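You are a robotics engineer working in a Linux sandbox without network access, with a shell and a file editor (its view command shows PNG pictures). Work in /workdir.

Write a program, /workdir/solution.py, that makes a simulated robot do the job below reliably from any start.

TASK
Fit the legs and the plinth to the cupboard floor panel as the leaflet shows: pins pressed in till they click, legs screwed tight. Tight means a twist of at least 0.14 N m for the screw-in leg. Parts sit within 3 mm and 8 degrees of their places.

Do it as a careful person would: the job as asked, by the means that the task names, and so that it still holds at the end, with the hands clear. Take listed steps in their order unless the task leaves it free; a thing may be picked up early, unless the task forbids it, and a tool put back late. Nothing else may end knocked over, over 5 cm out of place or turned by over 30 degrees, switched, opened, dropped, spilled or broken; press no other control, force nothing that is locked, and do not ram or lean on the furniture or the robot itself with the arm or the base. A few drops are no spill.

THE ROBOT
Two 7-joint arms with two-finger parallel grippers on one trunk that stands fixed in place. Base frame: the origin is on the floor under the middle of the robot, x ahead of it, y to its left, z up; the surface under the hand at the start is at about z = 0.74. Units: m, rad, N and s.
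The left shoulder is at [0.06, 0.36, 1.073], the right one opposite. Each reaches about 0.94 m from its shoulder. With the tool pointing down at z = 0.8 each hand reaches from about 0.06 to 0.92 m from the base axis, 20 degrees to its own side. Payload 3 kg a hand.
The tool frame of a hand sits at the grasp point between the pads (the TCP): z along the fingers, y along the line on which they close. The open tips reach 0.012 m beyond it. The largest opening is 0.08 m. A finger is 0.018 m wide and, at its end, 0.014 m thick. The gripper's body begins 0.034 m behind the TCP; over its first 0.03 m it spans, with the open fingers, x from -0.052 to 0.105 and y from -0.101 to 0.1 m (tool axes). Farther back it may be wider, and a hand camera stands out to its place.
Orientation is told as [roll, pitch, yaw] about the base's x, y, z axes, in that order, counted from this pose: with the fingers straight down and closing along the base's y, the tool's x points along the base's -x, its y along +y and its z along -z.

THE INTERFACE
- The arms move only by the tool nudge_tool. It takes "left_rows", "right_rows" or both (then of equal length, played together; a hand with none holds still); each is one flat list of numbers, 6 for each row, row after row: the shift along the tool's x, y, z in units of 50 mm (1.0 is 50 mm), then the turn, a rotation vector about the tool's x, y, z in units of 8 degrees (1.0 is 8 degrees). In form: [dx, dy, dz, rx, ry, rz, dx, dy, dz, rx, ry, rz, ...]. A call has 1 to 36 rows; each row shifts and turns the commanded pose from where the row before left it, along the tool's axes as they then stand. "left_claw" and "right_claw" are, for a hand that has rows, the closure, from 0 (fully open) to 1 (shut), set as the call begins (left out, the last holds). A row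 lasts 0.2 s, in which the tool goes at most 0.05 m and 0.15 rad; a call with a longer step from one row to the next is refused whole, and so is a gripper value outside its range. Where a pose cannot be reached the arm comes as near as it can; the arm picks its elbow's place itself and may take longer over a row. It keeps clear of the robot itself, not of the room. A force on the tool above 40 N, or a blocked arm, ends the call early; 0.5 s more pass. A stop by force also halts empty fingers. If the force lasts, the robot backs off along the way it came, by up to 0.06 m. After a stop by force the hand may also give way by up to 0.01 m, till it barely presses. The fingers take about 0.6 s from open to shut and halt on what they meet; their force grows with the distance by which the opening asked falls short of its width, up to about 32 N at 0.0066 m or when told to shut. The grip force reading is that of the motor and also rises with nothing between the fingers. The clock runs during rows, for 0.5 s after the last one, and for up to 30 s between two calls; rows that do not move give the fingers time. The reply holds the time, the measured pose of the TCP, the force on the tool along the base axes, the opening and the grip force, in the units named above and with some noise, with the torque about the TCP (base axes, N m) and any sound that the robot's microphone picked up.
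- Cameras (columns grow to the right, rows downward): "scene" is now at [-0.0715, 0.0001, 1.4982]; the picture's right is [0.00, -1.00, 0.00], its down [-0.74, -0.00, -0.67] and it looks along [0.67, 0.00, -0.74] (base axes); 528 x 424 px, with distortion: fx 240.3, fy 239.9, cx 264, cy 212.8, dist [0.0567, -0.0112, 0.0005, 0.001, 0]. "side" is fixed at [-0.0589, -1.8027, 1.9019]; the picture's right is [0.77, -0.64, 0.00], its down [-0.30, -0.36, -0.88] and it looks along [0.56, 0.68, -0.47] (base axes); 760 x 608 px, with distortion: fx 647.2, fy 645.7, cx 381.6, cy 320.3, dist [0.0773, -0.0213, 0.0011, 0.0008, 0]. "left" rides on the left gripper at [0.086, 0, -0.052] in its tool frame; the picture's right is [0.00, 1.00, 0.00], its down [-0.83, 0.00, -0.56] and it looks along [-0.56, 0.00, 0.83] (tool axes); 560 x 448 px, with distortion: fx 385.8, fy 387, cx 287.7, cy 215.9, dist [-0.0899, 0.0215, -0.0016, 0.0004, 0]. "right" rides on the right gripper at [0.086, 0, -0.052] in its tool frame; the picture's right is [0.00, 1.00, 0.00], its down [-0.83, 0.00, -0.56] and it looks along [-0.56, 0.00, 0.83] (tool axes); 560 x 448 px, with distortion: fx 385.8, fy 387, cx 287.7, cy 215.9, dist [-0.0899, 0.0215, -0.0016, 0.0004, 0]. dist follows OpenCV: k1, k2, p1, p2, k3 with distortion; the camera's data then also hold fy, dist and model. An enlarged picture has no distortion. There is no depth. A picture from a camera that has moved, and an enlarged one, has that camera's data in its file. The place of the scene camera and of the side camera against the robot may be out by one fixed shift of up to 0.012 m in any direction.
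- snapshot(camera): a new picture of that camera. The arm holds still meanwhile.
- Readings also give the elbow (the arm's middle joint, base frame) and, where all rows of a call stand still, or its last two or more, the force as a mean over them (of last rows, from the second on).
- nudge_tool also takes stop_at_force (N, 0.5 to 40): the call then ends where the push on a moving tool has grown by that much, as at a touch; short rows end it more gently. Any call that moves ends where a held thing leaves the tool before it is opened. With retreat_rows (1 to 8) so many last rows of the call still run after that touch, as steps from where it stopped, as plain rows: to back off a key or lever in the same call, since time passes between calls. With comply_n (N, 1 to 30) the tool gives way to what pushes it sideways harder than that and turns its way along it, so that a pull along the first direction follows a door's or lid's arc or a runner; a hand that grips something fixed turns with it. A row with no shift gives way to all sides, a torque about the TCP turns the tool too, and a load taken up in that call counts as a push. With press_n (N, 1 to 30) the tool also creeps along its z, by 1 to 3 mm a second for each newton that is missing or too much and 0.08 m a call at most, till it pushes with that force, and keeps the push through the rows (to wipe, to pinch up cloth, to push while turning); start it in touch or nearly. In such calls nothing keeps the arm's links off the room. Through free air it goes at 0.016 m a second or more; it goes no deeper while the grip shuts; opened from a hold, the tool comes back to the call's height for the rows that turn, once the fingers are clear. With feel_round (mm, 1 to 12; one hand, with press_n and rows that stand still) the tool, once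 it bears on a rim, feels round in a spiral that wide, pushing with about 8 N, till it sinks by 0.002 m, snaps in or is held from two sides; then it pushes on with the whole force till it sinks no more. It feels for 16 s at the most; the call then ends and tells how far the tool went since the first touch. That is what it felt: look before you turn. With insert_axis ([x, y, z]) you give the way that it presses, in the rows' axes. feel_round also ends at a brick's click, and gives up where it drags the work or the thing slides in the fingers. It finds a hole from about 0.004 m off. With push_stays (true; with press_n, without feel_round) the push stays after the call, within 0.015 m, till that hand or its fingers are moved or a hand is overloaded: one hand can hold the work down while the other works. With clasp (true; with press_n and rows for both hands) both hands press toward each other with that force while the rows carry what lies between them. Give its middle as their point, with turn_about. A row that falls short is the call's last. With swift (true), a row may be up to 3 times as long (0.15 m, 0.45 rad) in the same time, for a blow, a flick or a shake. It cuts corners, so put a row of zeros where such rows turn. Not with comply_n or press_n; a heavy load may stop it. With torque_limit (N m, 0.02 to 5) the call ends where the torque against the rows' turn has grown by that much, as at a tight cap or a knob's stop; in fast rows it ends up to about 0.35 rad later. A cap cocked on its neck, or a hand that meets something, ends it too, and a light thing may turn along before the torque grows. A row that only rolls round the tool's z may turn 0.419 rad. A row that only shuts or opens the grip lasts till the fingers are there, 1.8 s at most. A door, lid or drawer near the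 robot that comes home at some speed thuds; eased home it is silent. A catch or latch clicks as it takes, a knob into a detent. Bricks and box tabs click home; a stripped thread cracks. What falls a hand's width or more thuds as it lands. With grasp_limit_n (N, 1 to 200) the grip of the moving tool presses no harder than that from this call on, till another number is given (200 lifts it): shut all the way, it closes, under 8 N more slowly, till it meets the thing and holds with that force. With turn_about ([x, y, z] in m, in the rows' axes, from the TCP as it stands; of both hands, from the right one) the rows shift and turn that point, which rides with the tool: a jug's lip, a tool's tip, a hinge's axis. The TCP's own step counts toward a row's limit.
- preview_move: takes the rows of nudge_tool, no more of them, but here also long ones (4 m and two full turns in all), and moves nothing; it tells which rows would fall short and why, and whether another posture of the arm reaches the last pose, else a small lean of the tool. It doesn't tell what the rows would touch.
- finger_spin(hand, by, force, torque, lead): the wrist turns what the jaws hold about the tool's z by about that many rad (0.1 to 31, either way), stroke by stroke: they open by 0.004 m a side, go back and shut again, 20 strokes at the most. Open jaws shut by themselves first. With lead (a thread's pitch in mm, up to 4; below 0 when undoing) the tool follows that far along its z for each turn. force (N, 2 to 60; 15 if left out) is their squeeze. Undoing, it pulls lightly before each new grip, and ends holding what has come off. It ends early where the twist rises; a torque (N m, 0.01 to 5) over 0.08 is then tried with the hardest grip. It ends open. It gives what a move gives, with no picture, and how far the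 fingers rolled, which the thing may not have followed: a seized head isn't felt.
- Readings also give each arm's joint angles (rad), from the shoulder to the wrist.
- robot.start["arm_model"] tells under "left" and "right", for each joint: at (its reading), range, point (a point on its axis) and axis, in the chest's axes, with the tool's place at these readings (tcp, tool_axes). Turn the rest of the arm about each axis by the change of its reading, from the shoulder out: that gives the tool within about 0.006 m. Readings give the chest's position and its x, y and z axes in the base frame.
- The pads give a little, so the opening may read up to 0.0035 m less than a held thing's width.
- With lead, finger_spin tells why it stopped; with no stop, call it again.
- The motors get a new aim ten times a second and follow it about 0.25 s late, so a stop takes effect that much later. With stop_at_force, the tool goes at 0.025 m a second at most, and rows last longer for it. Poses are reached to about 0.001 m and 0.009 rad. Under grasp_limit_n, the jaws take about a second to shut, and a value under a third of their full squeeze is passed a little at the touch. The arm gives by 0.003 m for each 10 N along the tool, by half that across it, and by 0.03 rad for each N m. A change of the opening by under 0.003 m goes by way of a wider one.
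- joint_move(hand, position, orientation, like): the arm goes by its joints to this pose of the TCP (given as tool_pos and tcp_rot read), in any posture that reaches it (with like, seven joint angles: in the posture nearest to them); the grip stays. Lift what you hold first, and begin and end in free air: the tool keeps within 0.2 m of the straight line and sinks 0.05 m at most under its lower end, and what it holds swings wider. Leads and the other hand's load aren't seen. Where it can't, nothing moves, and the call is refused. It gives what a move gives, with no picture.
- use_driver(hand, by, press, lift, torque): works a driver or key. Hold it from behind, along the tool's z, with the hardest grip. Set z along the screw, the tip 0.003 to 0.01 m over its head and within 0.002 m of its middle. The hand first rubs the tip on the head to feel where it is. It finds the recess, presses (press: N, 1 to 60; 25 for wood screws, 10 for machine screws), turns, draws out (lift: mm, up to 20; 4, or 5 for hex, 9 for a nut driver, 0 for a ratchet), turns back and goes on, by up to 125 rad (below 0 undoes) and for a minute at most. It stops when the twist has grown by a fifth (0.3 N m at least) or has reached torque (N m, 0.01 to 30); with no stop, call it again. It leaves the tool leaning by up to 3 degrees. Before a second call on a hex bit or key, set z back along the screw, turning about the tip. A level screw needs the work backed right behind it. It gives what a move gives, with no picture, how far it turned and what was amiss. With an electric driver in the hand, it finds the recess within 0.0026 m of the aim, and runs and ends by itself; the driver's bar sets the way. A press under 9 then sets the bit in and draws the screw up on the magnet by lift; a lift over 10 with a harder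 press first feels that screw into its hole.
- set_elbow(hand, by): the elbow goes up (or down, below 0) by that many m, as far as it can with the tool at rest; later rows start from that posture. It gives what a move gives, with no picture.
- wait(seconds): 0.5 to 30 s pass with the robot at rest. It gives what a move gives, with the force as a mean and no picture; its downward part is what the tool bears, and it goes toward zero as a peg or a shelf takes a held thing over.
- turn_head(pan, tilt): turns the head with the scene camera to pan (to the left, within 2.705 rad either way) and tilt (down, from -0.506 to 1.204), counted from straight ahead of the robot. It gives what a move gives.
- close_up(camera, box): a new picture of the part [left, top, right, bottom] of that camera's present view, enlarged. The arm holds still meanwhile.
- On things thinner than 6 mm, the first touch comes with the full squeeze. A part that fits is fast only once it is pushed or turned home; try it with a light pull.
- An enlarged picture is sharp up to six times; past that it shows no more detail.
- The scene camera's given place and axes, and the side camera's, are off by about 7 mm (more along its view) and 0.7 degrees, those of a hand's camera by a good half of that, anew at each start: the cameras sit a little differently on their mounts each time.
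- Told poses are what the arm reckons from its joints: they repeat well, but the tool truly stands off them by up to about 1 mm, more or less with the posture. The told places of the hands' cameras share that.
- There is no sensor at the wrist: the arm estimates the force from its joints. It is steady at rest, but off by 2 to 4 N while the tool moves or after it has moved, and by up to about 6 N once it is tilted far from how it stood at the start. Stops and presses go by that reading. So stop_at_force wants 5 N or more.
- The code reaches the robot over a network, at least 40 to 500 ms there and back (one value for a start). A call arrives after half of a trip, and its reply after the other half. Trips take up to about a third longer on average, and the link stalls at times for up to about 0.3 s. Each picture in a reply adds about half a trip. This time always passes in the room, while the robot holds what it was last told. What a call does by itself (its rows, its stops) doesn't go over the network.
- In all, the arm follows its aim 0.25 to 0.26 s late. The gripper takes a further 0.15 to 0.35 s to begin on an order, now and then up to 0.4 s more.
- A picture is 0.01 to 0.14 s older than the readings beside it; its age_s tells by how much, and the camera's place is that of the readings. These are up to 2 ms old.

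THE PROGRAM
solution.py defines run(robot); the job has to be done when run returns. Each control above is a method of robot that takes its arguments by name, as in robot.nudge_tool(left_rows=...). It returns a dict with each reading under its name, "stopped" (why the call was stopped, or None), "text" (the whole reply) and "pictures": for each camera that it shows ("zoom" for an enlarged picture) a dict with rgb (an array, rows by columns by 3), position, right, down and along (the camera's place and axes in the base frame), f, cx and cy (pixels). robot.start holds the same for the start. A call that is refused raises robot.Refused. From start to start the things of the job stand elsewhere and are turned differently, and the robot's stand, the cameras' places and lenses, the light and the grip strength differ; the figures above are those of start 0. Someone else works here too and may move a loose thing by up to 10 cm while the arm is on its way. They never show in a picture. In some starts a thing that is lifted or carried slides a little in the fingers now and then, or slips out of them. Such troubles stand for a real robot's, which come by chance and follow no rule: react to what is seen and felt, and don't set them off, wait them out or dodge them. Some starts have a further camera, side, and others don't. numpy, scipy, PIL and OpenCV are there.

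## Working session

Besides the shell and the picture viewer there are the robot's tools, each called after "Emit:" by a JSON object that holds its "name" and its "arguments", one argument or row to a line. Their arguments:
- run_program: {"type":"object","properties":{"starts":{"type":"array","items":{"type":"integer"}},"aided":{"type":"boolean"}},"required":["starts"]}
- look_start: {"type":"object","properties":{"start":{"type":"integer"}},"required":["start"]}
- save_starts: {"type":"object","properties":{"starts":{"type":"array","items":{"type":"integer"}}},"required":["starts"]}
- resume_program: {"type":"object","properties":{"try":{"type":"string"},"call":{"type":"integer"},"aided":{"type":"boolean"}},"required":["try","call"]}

Start 0 reads:
time: 0.0
left_tool_pos: [0.4889, 0.181, 1.049]
left_tcp_rot: [0.002, 0.0, -0.001]
left_wrist_force: [0.0, 0.0, 0.0]
left_wrist_torque: [0.0, 0.0, 0.0]
left_opening: 0.08
left_finger_force: 0.1
left_joint angles: [0.279, -0.223, 0.112, 2.377, 0.028, 0.986, 0.372]
left_elbow: [0.0671, 0.3482, 1.3988]
right_tool_pos: [0.5759, -0.2328, 1.056]
right_tcp_rot: [0.0, 0.0, 0.0]
right_wrist_force: [0.0, 0.0, 0.0]
right_wrist_torque: [0.0, 0.0, 0.0]
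right_opening: 0.08
right_finger_force: 0.0
right_joint angles: [0.133, -0.031, 0.108, 2.149, 0.003, 1.026, 0.239]
right_elbow: [0.1301, -0.342, 1.3913]
chest position: [-0.0, -0.0001, 1.073]
chest axes: [[1.0, -0.0002, 0.0], [0.0002, 1.0, 0.0], [0.0, 0.0, 1.0]]
head pan, tilt: [0.002, 0.834]
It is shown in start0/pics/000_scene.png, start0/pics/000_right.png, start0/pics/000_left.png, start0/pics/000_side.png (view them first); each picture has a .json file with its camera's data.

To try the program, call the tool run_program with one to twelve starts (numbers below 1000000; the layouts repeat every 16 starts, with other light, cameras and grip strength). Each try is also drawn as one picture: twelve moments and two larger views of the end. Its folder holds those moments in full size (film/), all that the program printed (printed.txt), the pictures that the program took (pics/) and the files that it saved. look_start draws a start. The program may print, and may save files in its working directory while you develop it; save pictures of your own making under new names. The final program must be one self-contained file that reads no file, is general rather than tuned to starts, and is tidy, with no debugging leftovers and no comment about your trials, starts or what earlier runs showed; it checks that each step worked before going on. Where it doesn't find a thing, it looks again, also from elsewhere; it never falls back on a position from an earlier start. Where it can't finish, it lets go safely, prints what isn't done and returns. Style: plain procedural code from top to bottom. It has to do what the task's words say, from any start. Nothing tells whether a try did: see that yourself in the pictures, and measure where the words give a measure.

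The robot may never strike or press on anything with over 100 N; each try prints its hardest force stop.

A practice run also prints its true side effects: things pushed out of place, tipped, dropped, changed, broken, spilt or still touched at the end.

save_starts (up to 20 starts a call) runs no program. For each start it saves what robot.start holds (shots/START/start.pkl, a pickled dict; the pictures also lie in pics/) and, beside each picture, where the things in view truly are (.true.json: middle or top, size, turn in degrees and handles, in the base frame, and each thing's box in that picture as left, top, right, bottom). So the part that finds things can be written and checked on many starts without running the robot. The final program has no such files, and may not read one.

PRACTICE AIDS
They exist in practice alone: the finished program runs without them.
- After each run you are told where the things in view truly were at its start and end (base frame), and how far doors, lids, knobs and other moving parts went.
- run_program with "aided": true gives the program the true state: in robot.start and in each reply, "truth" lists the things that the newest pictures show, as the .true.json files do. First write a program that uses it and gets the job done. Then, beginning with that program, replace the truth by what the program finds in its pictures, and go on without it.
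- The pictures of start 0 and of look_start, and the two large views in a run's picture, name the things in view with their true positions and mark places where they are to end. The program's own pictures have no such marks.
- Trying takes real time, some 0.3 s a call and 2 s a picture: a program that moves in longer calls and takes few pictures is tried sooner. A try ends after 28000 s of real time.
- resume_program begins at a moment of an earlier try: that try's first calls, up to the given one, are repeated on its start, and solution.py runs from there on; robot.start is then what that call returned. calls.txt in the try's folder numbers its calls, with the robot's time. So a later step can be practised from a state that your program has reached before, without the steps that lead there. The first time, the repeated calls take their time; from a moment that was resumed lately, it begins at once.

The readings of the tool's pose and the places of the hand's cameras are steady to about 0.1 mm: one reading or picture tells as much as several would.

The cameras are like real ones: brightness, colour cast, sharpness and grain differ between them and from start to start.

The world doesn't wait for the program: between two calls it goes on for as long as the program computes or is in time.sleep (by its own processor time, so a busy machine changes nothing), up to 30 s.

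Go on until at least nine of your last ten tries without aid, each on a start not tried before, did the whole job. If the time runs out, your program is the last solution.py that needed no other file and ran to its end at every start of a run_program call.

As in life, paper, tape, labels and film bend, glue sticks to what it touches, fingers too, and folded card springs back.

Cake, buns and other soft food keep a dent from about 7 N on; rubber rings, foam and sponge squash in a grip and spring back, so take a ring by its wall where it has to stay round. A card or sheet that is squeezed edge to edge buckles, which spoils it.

```bash
cd /workdir; ls -laR . | head -50; cat start0/pics/*.json | head -150; nproc; free -g; python3 -V
```

```text
.:
total 16
drwxr-xr-x  4 agent agent 4096 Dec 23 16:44 .
drwxr-xr-x 22 root  root  4096 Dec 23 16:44 ..
drwxr-xr-x  2 agent agent 4096 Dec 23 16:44 pics
drwxr-xr-x  3 agent agent 4096 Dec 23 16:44 start0

./pics:
total 8
drwxr-xr-x 2 agent agent 4096 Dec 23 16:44 .
drwxr-xr-x 4 agent agent 4096 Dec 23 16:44 ..

./start0:
total 12
drwxr-xr-x 3 agent agent 4096 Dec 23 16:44 .
drwxr-xr-x 4 agent agent 4096 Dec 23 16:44 ..
drwxr-xr-x 2 agent agent 4096 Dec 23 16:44 pics

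./start0/pics:
total 1632
drwxr-xr-x 2 agent agent   4096 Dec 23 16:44 .
drwxr-xr-x 3 agent agent   4096 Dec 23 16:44 ..
-rw-r--r-- 1 agent agent    274 Jan  1  1970 000_left.json
-rw-r--r-- 1 agent agent 381638 Jan  1  1970 000_left.png
-rw-r--r-- 1 agent agent    275 Jan  1  1970 000_right.json
-rw-r--r-- 1 agent agent 297857 Jan  1  1970 000_right.png
-rw-r--r-- 1 agent agent    271 Jan  1  1970 000_scene.json
-rw-r--r-- 1 agent agent 323754 Jan  1  1970 000_scene.png
-rw-r--r-- 1 agent agent    276 Jan  1  1970 000_side.json
-rw-r--r-- 1 agent agent 631731 Jan  1  1970 000_side.png
{"position": [0.4021, 0.181, 1.1019], "right": [0.0011, 1.0, 0.0007], "down": [0.8268, -0.0013, 0.5624], "along": [0.5624, -0.0001, -0.8268], "f": 385.8, "cx": 287.7, "cy": 215.9, "fy": 387.0, "dist": [-0.0899, 0.0215, -0.0016, 0.0004, 0], "model": "radial", "age_s": 0.027}{"position": [0.4901, -0.2324, 1.1081], "right": [0.0008, 1.0, -0.0004], "down": [0.8264, -0.0004, 0.563], "along": [0.563, -0.0008, -0.8264], "f": 385.8, "cx": 287.7, "cy": 215.9, "fy": 387.0, "dist": [-0.0899, 0.0215, -0.0016, 0.0004, 0], "model": "radial", "age_s": 0.045}{"position": [-0.0715, 0.0001, 1.4982], "right": [0.0007, -1.0, 0.0], "down": [-0.741, -0.0006, -0.6716], "along": [0.6716, 0.0005, -0.741], "f": 240.3, "cx": 264.0, "cy": 212.8, "fy": 239.9, "dist": [0.0567, -0.0112, 0.0005, 0.001, 0], "model": "radial", "age_s": 0.014}{"position": [-0.0589, -1.8027, 1.9019], "right": [0.7721, -0.6354, 0.0], "down": [-0.3003, -0.3649, -0.8813], "along": [0.56, 0.6805, -0.4726], "f": 647.2, "cx": 381.6, "cy": 320.3, "fy": 645.7, "dist": [0.0773, -0.0213, 0.0011, 0.0008, 0], "model": "radial", "age_s": 0.093}2
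               total        used        free      shared  buff/cache   available
Mem:               3           0           3           0           0           3
Swap:              0           0           0
Python 3.13.15
```

View /workdir/start0/pics/000_scene.png

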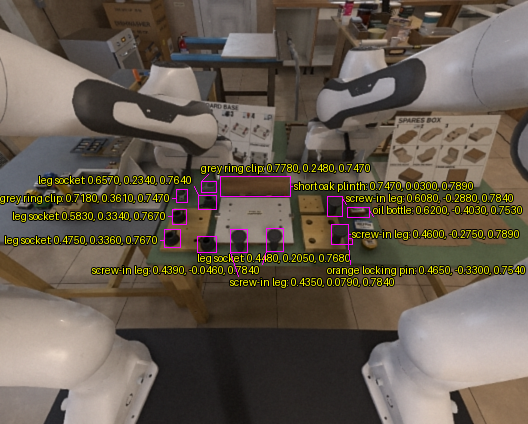

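View /workdir/start0/pics/000_right.png

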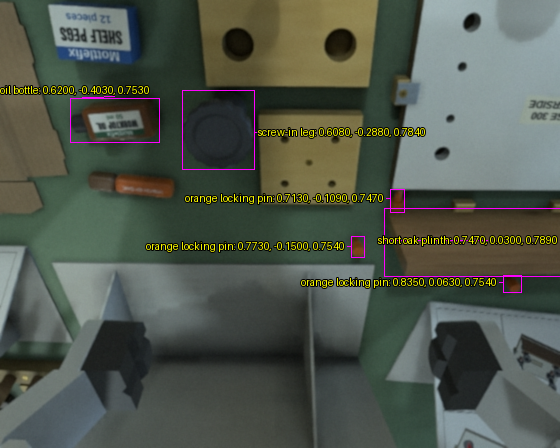

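View /workdir/start0/pics/000_left.png

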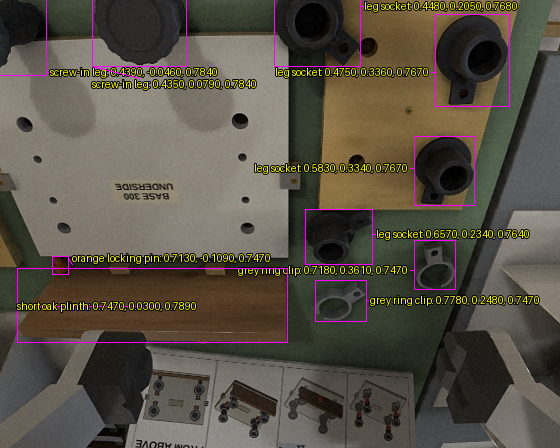

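View /workdir/start0/pics/000_side.png

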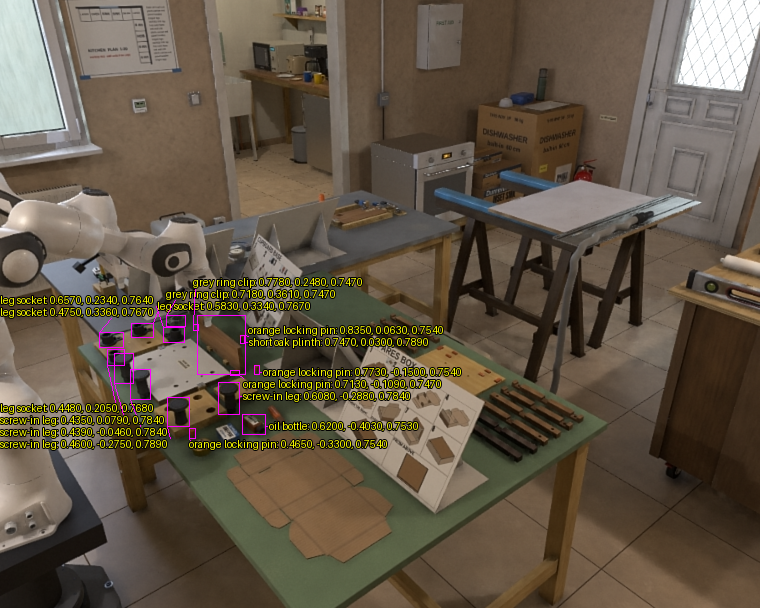

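Emit:
{"name": "save_starts", "arguments": {
  "starts": [0,1,2,3,4,5,6,7,8,9,10,11,12,13,14,15]
}}

```text
shots/0: start.pkl, pics/000_scene.true.json, pics/000_right.true.json, pics/000_left.true.json, pics/000_side.true.json
shots/1: start.pkl, pics/000_scene.true.json, pics/000_right.true.json, pics/000_left.true.json, pics/000_side.true.json
shots/2: start.pkl, pics/000_scene.true.json, pics/000_right.true.json, pics/000_left.true.json, pics/000_side.true.json
shots/3: start.pkl, pics/000_scene.true.json, pics/000_right.true.json, pics/000_left.true.json, pics/000_side.true.json
shots/4: start.pkl, pics/000_scene.true.json, pics/000_right.true.json, pics/000_left.true.json, pics/000_side.true.json
shots/5: start.pkl, pics/000_scene.true.json, pics/000_right.true.json, pics/000_left.true.json, pics/000_side.true.json
shots/6: start.pkl, pics/000_scene.true.json, pics/000_right.true.json, pics/000_left.true.json, pics/000_side.true.json
shots/7: start.pkl, pics/000_scene.true.json, pics/000_right.true.json, pics/000_left.true.json, pics/000_side.true.json
shots/8: start.pkl, pics/000_scene.true.json, pics/000_right.true.json, pics/000_left.true.json, pics/000_side.true.json
shots/9: start.pkl, pics/000_scene.true.json, pics/000_right.true.json, pics/000_left.true.json, pics/000_side.true.json
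shots/10: start.pkl, pics/000_scene.true.json, pics/000_right.true.json, pics/000_left.true.json, pics/000_side.true.json
shots/11: start.pkl, pics/000_scene.true.json, pics/000_right.true.json, pics/000_left.true.json, pics/000_side.true.json
shots/12: start.pkl, pics/000_scene.true.json, pics/000_right.true.json, pics/000_left.true.json, pics/000_side.true.json
shots/13: start.pkl, pics/000_scene.true.json, pics/000_right.true.json, pics/000_left.true.json, pics/000_side.true.json
shots/14: start.pkl, pics/000_scene.true.json, pics/000_right.true.json, pics/000_left.true.json, pics/000_side.true.json
shots/15: start.pkl, pics/000_scene.true.json, pics/000_right.true.json, pics/000_left.true.json, pics/000_side.true.json
```

```bash
cd /workdir; ls -R shots | head -40; cat shots/0/pics/*scene*.true.json; python3 -c "
import pickle
s=pickle.load(open('shots/0/start.pkl','rb'))
for k,v in s.items():
    if k!='pictures': print(k, v)
for k,v in s['pictures'].items(): print(k, {a:(b if a!='rgb' else b.shape) for a,b in v.items()})
"; pip list 2>/dev/null
```

```text
shots:
0
1
10
11
12
13
14
15
2
3
4
5
6
7
8
9

shots/0:
pics
start.pkl

shots/0/pics:
000_left.json
000_left.png
000_left.true.json
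000_right.json
000_right.png
000_right.true.json
000_scene.json
000_scene.png
000_scene.true.json
000_side.json
000_side.png
000_side.true.json

shots/1:
pics
start.pkl

{"time_s": 0.0, "things": [{"name": "leg socket", "centre": [0.475, 0.336, 0.767], "size": [0.056, 0.075, 0.045], "yaw": -86.0, "tilt": 0, "foot_top_z": [0.745, 0.79], "box": [164, 229, 180, 247]}, {"name": "leg socket", "centre": [0.448, 0.205, 0.768], "size": [0.056, 0.075, 0.045], "yaw": -38.0, "tilt": 2, "foot_top_z": [0.744, 0.793], "box": [197, 236, 216, 252]}, {"name": "leg socket", "centre": [0.583, 0.334, 0.767], "size": [0.056, 0.075, 0.045], "yaw": -93.0, "tilt": 0, "foot_top_z": [0.745, 0.79], "box": [172, 209, 186, 224]}, {"name": "leg socket", "centre": [0.657, 0.234, 0.764], "size": [0.056, 0.075, 0.045], "yaw": 33.0, "tilt": 6, "foot_top_z": [0.736, 0.791], "box": [198, 195, 216, 209]}, {"name": "grey ring clip", "centre": [0.718, 0.361, 0.747], "size": [0.047, 0.069, 0.014], "yaw": -75.0, "tilt": 0, "foot_top_z": [0.74, 0.754], "box": [176, 189, 187, 202]}, {"name": "grey ring clip", "centre": [0.778, 0.248, 0.747], "size": [0.047, 0.069, 0.014], "yaw": -137.0, "tilt": 0, "foot_top_z": [0.74, 0.754], "box": [201, 181, 216, 192]}, {"name": "short oak plinth", "centre": [0.747, 0.03, 0.789], "size": [0.296, 0.034, 0.098], "yaw": -90.0, "tilt": 0, "foot_top_z": [0.74, 0.838], "box": [220, 176, 290, 196]}, {"name": "orange locking pin", "centre": [0.713, -0.109, 0.747], "size": [0.014, 0.014, 0.028], "yaw": -94.0, "tilt": 91, "foot_top_z": [0.739, 0.755]}, {"name": "orange locking pin", "centre": [0.835, 0.063, 0.754], "size": [0.014, 0.014, 0.028], "yaw": 147.0, "tilt": 0, "foot_top_z": [0.74, 0.768]}, {"name": "orange locking pin", "centre": [0.465, -0.33, 0.754], "size": [0.014, 0.014, 0.028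], "yaw": 150.0, "tilt": 0, "foot_top_z": [0.74, 0.768], "box": [348, 238, 352, 244]}, {"name": "orange locking pin", "centre": [0.773, -0.15, 0.754], "size": [0.014, 0.014, 0.028], "yaw": 134.0, "tilt": 0, "foot_top_z": [0.74, 0.768]}, {"name": "screw-in leg", "centre": [0.439, -0.046, 0.784], "size": [0.056, 0.056, 0.088], "yaw": -172.0, "tilt": 0, "foot_top_z": [0.74, 0.828], "box": [266, 228, 283, 251]}, {"name": "screw-in leg", "centre": [0.46, -0.275, 0.789], "size": [0.056, 0.056, 0.088], "yaw": -90.0, "tilt": 0, "foot_top_z": [0.745, 0.833], "box": [331, 224, 348, 244]}, {"name": "screw-in leg", "centre": [0.435, 0.079, 0.784], "size": [0.056, 0.056, 0.088], "yaw": 5.0, "tilt": 0, "foot_top_z": [0.74, 0.828], "box": [230, 229, 247, 252]}, {"name": "screw-in leg", "centre": [0.608, -0.288, 0.784], "size": [0.056, 0.056, 0.088], "yaw": 81.0, "tilt": 0, "foot_top_z": [0.74, 0.828], "box": [327, 196, 342, 216]}, {"name": "oil bottle", "centre": [0.62, -0.403, 0.753], "size": [0.082, 0.034, 0.026], "yaw": -86.0, "tilt": 0, "foot_top_z": [0.74, 0.766], "box": [347, 207, 369, 217]}]}stopped None
text time: 0.0
left_tool_pos: [0.4889, 0.181, 1.049]
left_tcp_rot: [0.002, 0.0, -0.001]
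left_wrist_force: [0.0, 0.0, 0.0]
left_wrist_torque: [0.0, 0.0, 0.0]
left_opening: 0.08
left_finger_force: 0.1
left_joint angles: [0.279, -0.223, 0.112, 2.377, 0.028, 0.986, 0.372]
left_elbow: [0.0671, 0.3482, 1.3988]
right_tool_pos: [0.5759, -0.2328, 1.056]
right_tcp_rot: [0.0, 0.0, 0.0]
right_wrist_force: [0.0, 0.0, 0.0]
right_wrist_torque: [0.0, 0.0, 0.0]
right_opening: 0.08
right_finger_force: 0.0
right_joint angles: [0.133, -0.031, 0.108, 2.149, 0.003, 1.026, 0.239]
right_elbow: [0.1301, -0.342, 1.3913]
chest position: [-0.0, -0.0001, 1.073]
chest axes: [[1.0, -0.0002, 0.0], [0.0002, 1.0, 0.0], [0.0, 0.0, 1.0]]
head pan, tilt: [0.002, 0.834]
time 0.0
left_tool_pos [0.4889, 0.181, 1.049]
left_tcp_rot [0.002, 0.0, -0.001]
left_wrist_force [0.0, 0.0, 0.0]
left_wrist_torque [0.0, 0.0, 0.0]
left_opening 0.08
left_finger_force 0.1
left_joint angles [0.279, -0.223, 0.112, 2.377, 0.028, 0.986, 0.372]
left_elbow [0.0671, 0.3482, 1.3988]
right_tool_pos [0.5759, -0.2328, 1.056]
right_tcp_rot [0.0, 0.0, 0.0]
right_wrist_force [0.0, 0.0, 0.0]
right_wrist_torque [0.0, 0.0, 0.0]
right_opening 0.08
right_finger_force 0.0
right_joint angles [0.133, -0.031, 0.108, 2.149, 0.003, 1.026, 0.239]
right_elbow [0.1301, -0.342, 1.3913]
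chest position [-0.0, -0.0001, 1.073]
chest axes [[1.0, -0.0002, 0.0], [0.0002, 1.0, 0.0], [0.0, 0.0, 1.0]]
head pan, tilt [0.002, 0.834]
arm_model {'left': {'at': [0.27978, -0.2227, 0.11188, 2.37696, 0.0288, 0.98681, 0.3721], 'range': [[-2.86234, 2.86234], [-1.72788, 1.72788], [-2.86234, 2.86234], [0.10472, 3.03687], [-2.86234, 2.86234], [-0.57596, 3.12414], [-3.64774, 2.07694]], 'point': [[0.06, 0.36, 0.0], [0.06, 0.36, 0.0], [-0.0071, 0.3793, 0.3082], [0.0672, 0.3483, 0.3263], [0.407, 0.2129, 0.1832], [0.407, 0.2129, 0.1832], [0.4889, 0.181, 0.0761]], 'axis': [[0.0, 0.0, -1.0], [0.2761, 0.9611, 0.0], [0.2123, -0.061, -0.9753], [0.379, 0.9251, 0.0247], [-0.7768, 0.3035, 0.5518], [0.3644, 0.9312, 0.0007], [0.0003, -0.0009, 1.0]], 'slides': [False, False, False, False, False, False, False], 'tcp': [0.4889, 0.1811, -0.0239], 'tool_axes': [[-1.0, 0.0009, 0.0003], [0.0009, 1.0, 0.0009], [-0.0003, 0.0009, -1.0]]}, 'right': {'at': [0.13265, -0.03194, 0.10838, 2.1478, 0.00401, 1.02556, 0.23928], 'range': [[-2.86234, 2.86234], [-1.72788, 1.72788], [-2.86234, 2.86234], [0.10472, 3.03687], [-2.86234, 2.86234], [-0.57596, 3.12414], [-3.64774, 2.07694]], 'point': [[0.06, -0.36, 0.0], [0.06, -0.36, 0.0], [0.05, -0.3613, 0.3158], [0.1301, -0.3416, 0.3185], [0.4906, -0.2535, 0.1899], [0.4906, -0.2535, 0.1899], [0.5761, -0.2327, 0.0829]], 'axis': [[0.0, 0.0, 1.0], [-0.1322, 0.9912, 0.0], [-0.0316, -0.0042, 0.9995], [-0.2387, 0.9711, -0.0035], [0.8307, 0.2024, -0.5186], [-0.2366, 0.9716, 0.0], [0.0, 0.0, -1.0]], 'slides': [False, False, False, False, False, False, False], 'tcp': [0.5761, -0.2327, -0.0171], 'tool_axes': [[-1.0, 0.0004, 0.0], [0.0004, 1.0, 0.0], [0.0, 0.0, -1.0]]}}
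scene {'position': array([-7.1500e-02,  1.0000e-04,  1.4982e+00]), 'right': array([ 7.e-04, -1.e+00,  0.e+00]), 'down': array([-7.410e-01, -6.000e-04, -6.716e-01]), 'along': array([ 6.716e-01,  5.000e-04, -7.410e-01]), 'f': 240.3, 'cx': 264.0, 'cy': 212.8, 'fy': 239.9, 'dist': array([ 0.0567, -0.0112,  0.0005,  0.001 ,  0.    ]), 'model': 'radial', 'age_s': 0.014, 'rgb': (424, 528, 3)}
right {'position': array([ 0.4901, -0.2324,  1.1081]), 'right': array([ 8.e-04,  1.e+00, -4.e-04]), 'down': array([ 8.264e-01, -4.000e-04,  5.630e-01]), 'along': array([ 5.630e-01, -8.000e-04, -8.264e-01]), 'f': 385.8, 'cx': 287.7, 'cy': 215.9, 'fy': 387.0, 'dist': array([-0.0899,  0.0215, -0.0016,  0.0004,  0.    ]), 'model': 'radial', 'age_s': 0.045, 'rgb': (448, 560, 3)}
left {'position': array([0.4021, 0.181 , 1.1019]), 'right': array([1.1e-03, 1.0e+00, 7.0e-04]), 'down': array([ 0.8268, -0.0013,  0.5624]), 'along': array([ 5.624e-01, -1.000e-04, -8.268e-01]), 'f': 385.8, 'cx': 287.7, 'cy': 215.9, 'fy': 387.0, 'dist': array([-0.0899,  0.0215, -0.0016,  0.0004,  0.    ]), 'model': 'radial', 'age_s': 0.027, 'rgb': (448, 560, 3)}
side {'position': array([-0.0589, -1.8027,  1.9019]), 'right': array([ 0.7721, -0.6354,  0.    ]), 'down': array([-0.3003, -0.3649, -0.8813]), 'along': array([ 0.56  ,  0.6805, -0.4726]), 'f': 647.2, 'cx': 381.6, 'cy': 320.3, 'fy': 645.7, 'dist': array([ 0.0773, -0.0213,  0.0011,  0.0008,  0.    ]), 'model': 'radial', 'age_s': 0.093, 'rgb': (608, 760, 3)}
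```

```bash
cd /workdir; mkdir -p v; python3 -c "
import cv2, numpy as np
ims=[]
for s in range(16):
    im=cv2.imread(f'shots/{s}/pics/000_scene.png')
    im=im[80:300,100:460]
    im=cv2.resize(im,None,fx=1.4,fy=1.4,interpolation=cv2.INTER_CUBIC)
    cv2.putText(im,str(s),(5,20),0,0.7,(0,255,255),2)
    ims.append(im)
rows=[np.hstack(ims[i*4:i*4+4]) for i in range(4)]
cv2.imwrite('v/scenes.png',np.vstack(rows))
"; python3 - <<'E'
import json,glob
for s in range(16):
    T={}
    for f in sorted(glob.glob(f'/workdir/shots/{s}/pics/*.true.json')):
        for t in json.load(open(f))['things']:
            T[(t['name'],tuple(t['centre']))]=t
    print('---',s)
    for k,t in sorted(T.items()):
        print('  ',t['name'],t['centre'],t['size'] if 'plinth' in t['name'] else '',t['yaw'],t['tilt'])
E
python3 -c "import scipy,cv2,numpy,PIL;print(scipy.__version__,cv2.__version__,numpy.__version__)"; which gcc g++ cc; python3 -c "import torch" ; python3 -c "import mujoco"; python3 -c "import sklearn"; python3 -c "import matplotlib"
```

```text
--- 0
   grey ring clip [0.718, 0.361, 0.747]  -75.0 0
   grey ring clip [0.778, 0.248, 0.747]  -137.0 0
   leg socket [0.448, 0.205, 0.768]  -38.0 2
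   leg socket [0.475, 0.336, 0.767]  -86.0 0
   leg socket [0.583, 0.334, 0.767]  -93.0 0
   leg socket [0.657, 0.234, 0.764]  33.0 6
   oil bottle [0.62, -0.403, 0.753]  -86.0 0
   orange locking pin [0.465, -0.33, 0.754]  150.0 0
   orange locking pin [0.713, -0.109, 0.747]  -94.0 91
   orange locking pin [0.773, -0.15, 0.754]  134.0 0
   orange locking pin [0.835, 0.063, 0.754]  147.0 0
   screw-in leg [0.435, 0.079, 0.784]  5.0 0
   screw-in leg [0.439, -0.046, 0.784]  -172.0 0
   screw-in leg [0.46, -0.275, 0.789]  -90.0 0
   screw-in leg [0.608, -0.288, 0.784]  81.0 0
   short oak plinth [0.747, 0.03, 0.789] [0.296, 0.034, 0.098] -90.0 0
--- 1
   grey ring clip [0.73, 0.188, 0.747]  -142.0 0
   grey ring clip [0.855, 0.299, 0.747]  -93.0 0
   leg socket [0.479, 0.112, 0.765]  -73.0 27
   leg socket [0.525, 0.286, 0.767]  -86.0 0
   leg socket [0.594, 0.148, 0.769]  -103.0 3
   leg socket [0.832, 0.209, 0.762]  39.0 0
   orange locking pin [0.695, -0.345, 0.754]  -178.0 0
   orange locking pin [0.707, -0.123, 0.759]  -41.0 23
   orange locking pin [0.837, -0.243, 0.754]  -87.0 0
   peg carton [0.59, -0.45, 0.753]  -95.0 0
   repair wax [0.51, -0.45, 0.751]  -82.0 0
   screw-in leg [0.459, -0.189, 0.784]  -141.0 0
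   screw-in leg [0.6, -0.325, 0.789]  -90.0 0
   screw-in leg [0.681, -0.187, 0.784]  47.0 0
   screw-in leg [0.812, -0.341, 0.784]  79.0 0
   short oak plinth [0.797, -0.02, 0.789] [0.296, 0.034, 0.098] -90.0 0
--- 2
   grey ring clip [0.766, 0.27, 0.747]  -73.0 0
   grey ring clip [0.767, 0.367, 0.747]  165.0 0
   leg socket [0.437, 0.131, 0.767]  -76.0 27
   leg socket [0.475, 0.336, 0.767]  -86.0 0
   leg socket [0.582, 0.249, 0.767]  -84.0 0
   leg socket [0.583, 0.334, 0.767]  -93.0 0
   oil bottle [0.62, -0.403, 0.753]  -86.0 0
   orange locking pin [0.396, -0.377, 0.754]  61.0 0
   orange locking pin [0.702, 0.031, 0.754]  -176.0 0
   orange locking pin [0.77, -0.276, 0.754]  70.0 0
   peg carton [0.54, -0.4, 0.753]  -95.0 0
   screw-in leg [0.442, -0.053, 0.784]  83.0 0
   screw-in leg [0.46, -0.275, 0.789]  -90.0 0
   screw-in leg [0.46, -0.188, 0.789]  -90.0 0
   screw-in leg [0.634, -0.299, 0.784]  167.0 0
   short oak plinth [0.747, 0.03, 0.789] [0.296, 0.034, 0.098] -90.0 0
--- 3
   grey ring clip [0.761, 0.229, 0.747]  131.0 0
   grey ring clip [0.864, 0.205, 0.747]  180.0 0
   leg socket [0.525, 0.197, 0.767]  -95.0 0
   leg socket [0.525, 0.286, 0.767]  -86.0 0
   leg socket [0.632, 0.199, 0.767]  -84.0 0
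   leg socket [0.633, 0.284, 0.767]  -93.0 0
   orange locking pin [0.47, -0.101, 0.754]  24.0 0
   orange locking pin [0.516, -0.32, 0.759]  -9.0 0
   orange locking pin [0.733, -0.196, 0.754]  71.0 0
   peg carton [0.59, -0.45, 0.753]  -95.0 0
   repair wax [0.51, -0.45, 0.751]  -82.0 0
   screw-in leg [0.469, -0.038, 0.784]  -107.0 0
   screw-in leg [0.48, 0.065, 0.784]  50.0 0
   screw-in leg [0.487, -0.159, 0.784]  -171.0 0
   screw-in leg [0.746, -0.341, 0.784]  99.0 0
   short oak plinth [0.797, -0.02, 0.789] [0.296, 0.034, 0.098] -90.0 0
--- 4
   grey ring clip [0.791, 0.16, 0.747]  57.0 0
   grey ring clip [0.803, 0.28, 0.747]  104.0 0
   leg socket [0.404, 0.201, 0.763]  -162.0 27
   leg socket [0.43, -0.048, 0.764]  -142.0 12
   leg socket [0.531, 0.108, 0.769]  -47.0 2
   leg socket [0.664, 0.158, 0.764]  65.0 6
   orange locking pin [0.402, -0.265, 0.754]  -9.0 0
   orange locking pin [0.439, -0.435, 0.754]  107.0 0
   orange locking pin [0.695, -0.244, 0.747]  175.0 91
   peg carton [0.54, -0.5, 0.753]  -95.0 0
   repair wax [0.46, -0.5, 0.751]  -82.0 0
   screw-in leg [0.432, -0.181, 0.784]  -56.0 0
   screw-in leg [0.46, -0.375, 0.789]  -90.0 0
   screw-in leg [0.55, -0.288, 0.789]  -90.0 0
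   screw-in leg [0.605, -0.37, 0.784]  -51.0 0
   short oak plinth [0.747, -0.07, 0.789] [0.296, 0.034, 0.098] -90.0 0
--- 5
   grey ring clip [0.736, 0.256, 0.747]  17.0 0
   grey ring clip [0.811, 0.36, 0.747]  -80.0 0
   leg socket [0.454, 0.366, 0.761]  -8.0 27
   leg socket [0.48, 0.144, 0.762]  49.0 18
   leg socket [0.481, 0.04, 0.765]  -47.0 27
   leg socket [0.525, 0.247, 0.767]  -95.0 0
   orange locking pin [0.654, -0.162, 0.754]  -146.0 0
   orange locking pin [0.746, -0.272, 0.754]  -120.0 0
   orange locking pin [0.771, -0.075, 0.754]  132.0 0
   orange locking pin [0.835, -0.175, 0.747]  -81.0 91
   peg carton [0.59, -0.4, 0.753]  -95.0 0
   screw-in leg [0.477, -0.079, 0.784]  -97.0 0
   screw-in leg [0.51, -0.275, 0.789]  -90.0 0
   screw-in leg [0.57, -0.123, 0.781]  -151.0 40
   screw-in leg [0.656, -0.286, 0.784]  52.0 0
   short oak plinth [0.86, 0.051, 0.789] [0.296, 0.034, 0.098] 100.0 0
--- 6
   grey ring clip [0.698, 0.452, 0.747]  -76.0 0
   grey ring clip [0.784, 0.363, 0.747]  -158.0 0
   leg socket [0.43, 0.258, 0.761]  156.0 27
   leg socket [0.474, 0.436, 0.767]  -86.0 0
   leg socket [0.58, 0.492, 0.762]  -10.0 16
   leg socket [0.638, 0.301, 0.769]  36.0 2
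   oil bottle [0.621, -0.303, 0.753]  -86.0 0
   orange locking pin [0.611, -0.082, 0.754]  -133.0 0
   orange locking pin [0.744, -0.052, 0.754]  24.0 0
   orange locking pin [0.816, 0.046, 0.754]  48.0 0
   screw-in leg [0.417, 0.051, 0.784]  157.0 0
   screw-in leg [0.545, -0.016, 0.776]  29.0 76
   screw-in leg [0.609, -0.21, 0.784]  83.0 0
   screw-in leg [0.736, -0.205, 0.784]  14.0 0
   short oak plinth [0.747, 0.13, 0.789] [0.296, 0.034, 0.098] -90.0 0
   touch-up pen [0.695, -0.303, 0.748]  -97.0 0
--- 7
   grey ring clip [0.696, 0.219, 0.747]  -55.0 0
   grey ring clip [0.803, 0.228, 0.747]  -68.0 0
   leg socket [0.424, 0.089, 0.761]  88.0 16
   leg socket [0.578, 0.36, 0.761]  10.0 15
   leg socket [0.582, 0.199, 0.767]  -84.0 0
   leg socket [0.646, 0.079, 0.769]  129.0 0
   orange locking pin [0.478, -0.381, 0.754]  37.0 0
   orange locking pin [0.589, -0.378, 0.754]  -8.0 0
   orange locking pin [0.644, -0.372, 0.754]  165.0 0
   orange locking pin [0.815, -0.072, 0.754]  157.0 0
   peg carton [0.54, -0.45, 0.753]  -95.0 0
   screw-in leg [0.395, -0.133, 0.784]  153.0 0
   screw-in leg [0.46, -0.325, 0.789]  -90.0 0
   screw-in leg [0.46, -0.238, 0.789]  -90.0 0
   screw-in leg [0.55, -0.238, 0.789]  -90.0 0
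   short oak plinth [0.747, -0.02, 0.789] [0.296, 0.034, 0.098] -90.0 0
--- 8
   grey ring clip [0.638, 0.235, 0.747]  21.0 0
   grey ring clip [0.749, 0.219, 0.747]  176.0 0
   leg socket [0.376, -0.042, 0.762]  -10.0 0
   leg socket [0.387, 0.097, 0.768]  64.0 3
   leg socket [0.533, 0.234, 0.767]  -93.0 0
   leg socket [0.622, 0.117, 0.761]  -77.0 27
   oil bottle [0.57, -0.503, 0.753]  -86.0 0
   orange locking pin [0.376, -0.154, 0.754]  -81.0 0
   orange locking pin [0.58, -0.23, 0.754]  170.0 0
   orange locking pin [0.696, -0.438, 0.754]  -65.0 0
   orange locking pin [0.726, -0.291, 0.754]  -32.0 0
   screw-in leg [0.41, -0.375, 0.789]  -90.0 0
   screw-in leg [0.41, -0.288, 0.789]  -90.0 0
   screw-in leg [0.5, -0.375, 0.789]  -90.0 0
   screw-in leg [0.5, -0.288, 0.789]  -90.0 0
   short oak plinth [0.697, -0.07, 0.789] [0.296, 0.034, 0.098] -90.0 0
--- 9
   grey ring clip [0.761, 0.359, 0.747]  61.0 0
   grey ring clip [0.862, 0.262, 0.747]  16.0 0
   leg socket [0.525, 0.347, 0.767]  -95.0 0
   leg socket [0.525, 0.436, 0.767]  -86.0 0
   leg socket [0.633, 0.434, 0.767]  -93.0 0
   leg socket [0.755, 0.445, 0.762]  81.0 0
   orange locking pin [0.445, -0.136, 0.754]  33.0 0
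   orange locking pin [0.463, 0.081, 0.754]  -118.0 0
   orange locking pin [0.68, -0.055, 0.754]  -7.0 0
   orange locking pin [0.808, -0.086, 0.754]  73.0 0
   repair wax [0.51, -0.3, 0.751]  -82.0 0
   screw-in leg [0.491, -0.017, 0.784]  -3.0 0
   screw-in leg [0.51, -0.088, 0.789]  -90.0 0
   screw-in leg [0.551, -0.02, 0.776]  48.0 75
   screw-in leg [0.755, -0.205, 0.784]  106.0 0
   short oak plinth [0.797, 0.13, 0.789] [0.296, 0.034, 0.098] -90.0 0
--- 10
   grey ring clip [0.767, 0.27, 0.747]  104.0 0
   grey ring clip [0.798, 0.195, 0.747]  93.0 0
   leg socket [0.467, -0.041, 0.762]  -13.0 0
   leg socket [0.469, 0.146, 0.767]  -8.0 27
   leg socket [0.578, 0.139, 0.769]  100.0 3
   leg socket [0.633, 0.284, 0.767]  -93.0 0
   orange locking pin [0.619, -0.384, 0.754]  -121.0 0
   orange locking pin [0.825, -0.237, 0.754]  -159.0 0
   orange locking pin [0.896, -0.089, 0.754]  97.0 0
   peg carton [0.59, -0.45, 0.753]  -95.0 0
   repair wax [0.51, -0.45, 0.751]  -82.0 0
   screw-in leg [0.511, -0.189, 0.784]  -134.0 0
   screw-in leg [0.6, -0.238, 0.789]  -90.0 0
   screw-in leg [0.674, -0.335, 0.784]  -175.0 0
   screw-in leg [0.697, -0.189, 0.784]  97.0 0
   short oak plinth [0.797, -0.02, 0.789] [0.296, 0.034, 0.098] -90.0 0
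--- 11
   grey ring clip [0.7, 0.32, 0.747]  126.0 0
   grey ring clip [0.796, 0.439, 0.747]  -169.0 0
   leg socket [0.475, 0.436, 0.767]  -86.0 0
   leg socket [0.583, 0.349, 0.767]  -84.0 0
   leg socket [0.583, 0.434, 0.767]  -93.0 0
   leg socket [0.712, 0.195, 0.767]  169.0 10
   orange locking pin [0.418, -0.008, 0.754]  -162.0 0
   orange locking pin [0.418, 0.059, 0.754]  -143.0 0
   orange locking pin [0.719, 0.013, 0.754]  86.0 0
   orange locking pin [0.744, -0.119, 0.754]  75.0 0
   repair wax [0.46, -0.3, 0.751]  -82.0 0
   screw-in leg [0.46, -0.175, 0.789]  -90.0 0
   screw-in leg [0.46, -0.088, 0.789]  -90.0 0
   screw-in leg [0.55, -0.175, 0.789]  -90.0 0
   screw-in leg [0.675, -0.194, 0.784]  -135.0 0
   short oak plinth [0.777, 0.23, 0.789] [0.296, 0.034, 0.098] 89.0 0
--- 12
   grey ring clip [0.789, 0.257, 0.747]  87.0 0
   grey ring clip [0.929, 0.232, 0.747]  -118.0 0
   leg socket [0.575, 0.247, 0.767]  -95.0 0
   leg socket [0.575, 0.336, 0.767]  -86.0 0
   leg socket [0.683, 0.334, 0.767]  -93.0 0
   leg socket [0.803, 0.331, 0.762]  98.0 0
   orange locking pin [0.487, -0.123, 0.754]  114.0 0
   orange locking pin [0.542, 0.034, 0.754]  24.0 0
   orange locking pin [0.593, -0.144, 0.747]  -12.0 91
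   orange locking pin [0.851, -0.231, 0.754]  -41.0 0
   repair wax [0.56, -0.4, 0.751]  -82.0 0
   screw-in leg [0.56, -0.275, 0.789]  -90.0 0
   screw-in leg [0.56, -0.188, 0.789]  -90.0 0
   screw-in leg [0.65, -0.275, 0.789]  -90.0 0
   screw-in leg [0.65, -0.188, 0.789]  -90.0 0
   short oak plinth [0.847, 0.03, 0.789] [0.296, 0.034, 0.098] -90.0 0
--- 13
   grey ring clip [0.831, 0.171, 0.747]  7.0 0
   grey ring clip [0.846, 0.031, 0.747]  -164.0 0
   leg socket [0.4, 0.254, 0.761]  179.0 27
   leg socket [0.446, 0.092, 0.765]  -48.0 27
   leg socket [0.648, 0.027, 0.769]  147.0 0
   leg socket [0.699, 0.204, 0.762]  -48.0 0
   oil bottle [0.621, -0.503, 0.753]  -86.0 0
   orange locking pin [0.66, -0.232, 0.754]  -68.0 0
   orange locking pin [0.711, -0.076, 0.747]  -80.0 91
   peg carton [0.54, -0.5, 0.753]  -95.0 0
   repair wax [0.46, -0.5, 0.751]  -82.0 0
   screw-in leg [0.424, -0.165, 0.784]  -30.0 0
   screw-in leg [0.46, -0.375, 0.789]  -90.0 0
   screw-in leg [0.537, -0.242, 0.784]  45.0 0
   screw-in leg [0.692, -0.394, 0.784]  157.0 0
   short oak plinth [0.747, -0.07, 0.789] [0.296, 0.034, 0.098] -90.0 0
--- 14
   grey ring clip [0.686, 0.333, 0.747]  -101.0 0
   grey ring clip [0.784, 0.258, 0.747]  42.0 0
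   leg socket [0.43, 0.048, 0.762]  93.0 17
   leg socket [0.475, 0.336, 0.767]  -86.0 0
   leg socket [0.65, 0.23, 0.765]  68.0 27
   leg socket [0.802, 0.35, 0.762]  -89.0 0
   oil bottle [0.62, -0.403, 0.753]  -86.0 0
   orange locking pin [0.441, -0.06, 0.754]  117.0 0
   orange locking pin [0.521, -0.134, 0.754]  176.0 0
   orange locking pin [0.775, -0.215, 0.754]  156.0 0
   peg carton [0.54, -0.4, 0.753]  -95.0 0
   screw-in leg [0.453, -0.141, 0.784]  -111.0 0
   screw-in leg [0.46, -0.275, 0.789]  -90.0 0
   screw-in leg [0.55, -0.188, 0.789]  -90.0 0
   screw-in leg [0.682, -0.31, 0.784]  2.0 0
   short oak plinth [0.747, 0.03, 0.789] [0.296, 0.034, 0.098] -90.0 0
--- 15
   grey ring clip [0.683, 0.197, 0.747]  45.0 0
   grey ring clip [0.776, 0.267, 0.747]  -179.0 0
   leg socket [0.464, 0.16, 0.768]  -51.0 2
   leg socket [0.475, 0.286, 0.767]  -86.0 0
   leg socket [0.582, 0.199, 0.767]  -84.0 0
   leg socket [0.668, 0.307, 0.762]  -20.0 0
   orange locking pin [0.419, -0.175, 0.754]  -61.0 0
   orange locking pin [0.51, -0.179, 0.754]  83.0 0
   orange locking pin [0.711, -0.112, 0.747]  101.0 91
   orange locking pin [0.74, -0.301, 0.754]  -53.0 0
   repair wax [0.46, -0.45, 0.751]  -82.0 0
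   screw-in leg [0.438, -0.052, 0.784]  33.0 0
   screw-in leg [0.471, -0.377, 0.784]  2.0 0
   screw-in leg [0.55, -0.325, 0.789]  -90.0 0
   screw-in leg [0.613, -0.192, 0.784]  63.0 0
   short oak plinth [0.747, -0.02, 0.789] [0.296, 0.034, 0.098] -90.0 0
1.16.1 4.12.0 2.3.5which: no gcc in (/usr/local/sbin:/usr/local/bin:/usr/sbin:/usr/bin:/sbin:/bin)
which: no g++ in (/usr/local/sbin:/usr/local/bin:/usr/sbin:/usr/bin:/sbin:/bin)
which: no cc in (/usr/local/sbin:/usr/local/bin:/usr/sbin:/usr/bin:/sbin:/bin)
Traceback (most recent call last):
  File "<string>", line 1, in <module>
    import torch
ModuleNotFoundError: No module named 'torch'
Traceback (most recent call last):
  File "<string>", line 1, in <module>
    import sklearn
ModuleNotFoundError: No module named 'sklearn'
Traceback (most recent call last):
  File "<string>", line 1, in <module>
    import matplotlib
ModuleNotFoundError: No module named 'matplotlib'
```

View /workdir/v/scenes.png

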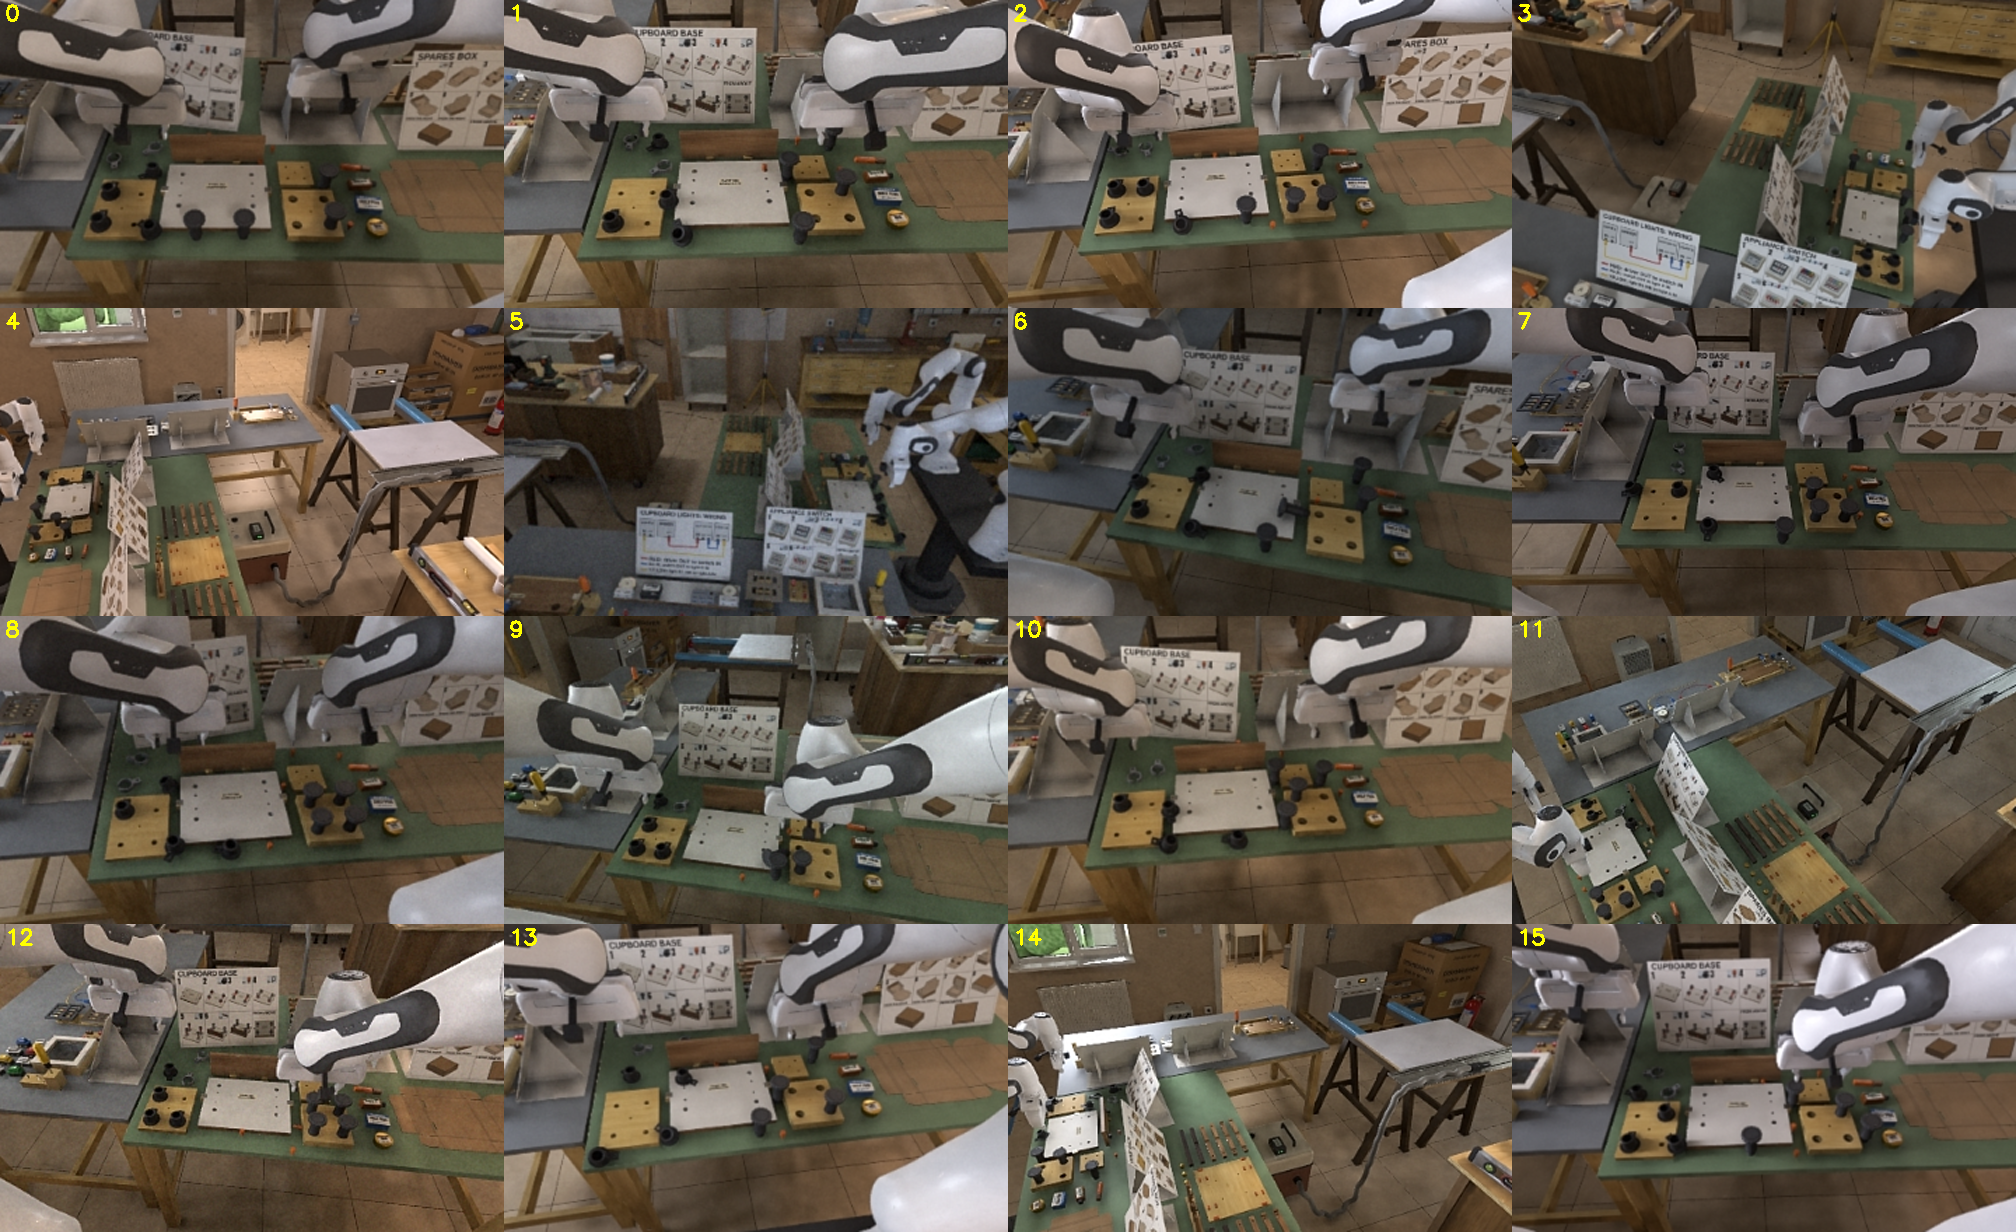

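```bash
cd /workdir; cat > solution.py <<'E'
import numpy as np, cv2
from scipy.spatial.transform import Rotation as Rot
R0=np.diag([-1.,1,-1])
def rpy(r,p,y): return Rot.from_euler('xyz',[r,p,y]).as_matrix()@R0
def run(robot):
    st=robot.start
    r=robot.close_up(camera='scene',box=[190,95,290,180])
    print(r['text']); print({k:v for k,v in r['pictures']['zoom'].items() if k!='rgb'}, r['pictures']['zoom']['rgb'].shape)
    P={h:np.array(st[h+'_tool_pos']) for h in('left','right')}
    R={h:rpy(*st[h+'_tcp_rot']) for h in('left','right')}
    def go(h,p,Rt):
        p=np.array(p,float)
        rv=Rot.from_matrix(R[h].T@Rt).as_rotvec()
        n=int(max(np.linalg.norm(p-P[h])/0.04,np.linalg.norm(rv)/0.12))+1
        rows=[];Rc=R[h]
        for i in range(n):
            rows+=list(Rc.T@(p-P[h])/n/0.05)+list(np.degrees(rv/n)/8)
            Rc=Rc@Rot.from_rotvec(rv/n).as_matrix()
        r=robot.nudge_tool(**{h+'_rows':[float(x) for x in rows]})
        P[h]=p;R[h]=Rt
        print(r['text']); print(list(r.keys()), list(r['pictures'].keys()))
        return r
    go('right',[0.45,-0.4,1.05],rpy(0,0,0))
    go('left',[0.72,0.06,1.0],rpy(0,-0.65,0))
    r=robot.snapshot(camera='left')
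    robot.close_up(camera='left',box=[100,60,460,380])
    for b in ([100,60,290,230],[270,60,460,230],[100,200,290,370],[270,200,460,370]):
        robot.close_up(camera='left',box=b)
E
```

```text
(no output)
```

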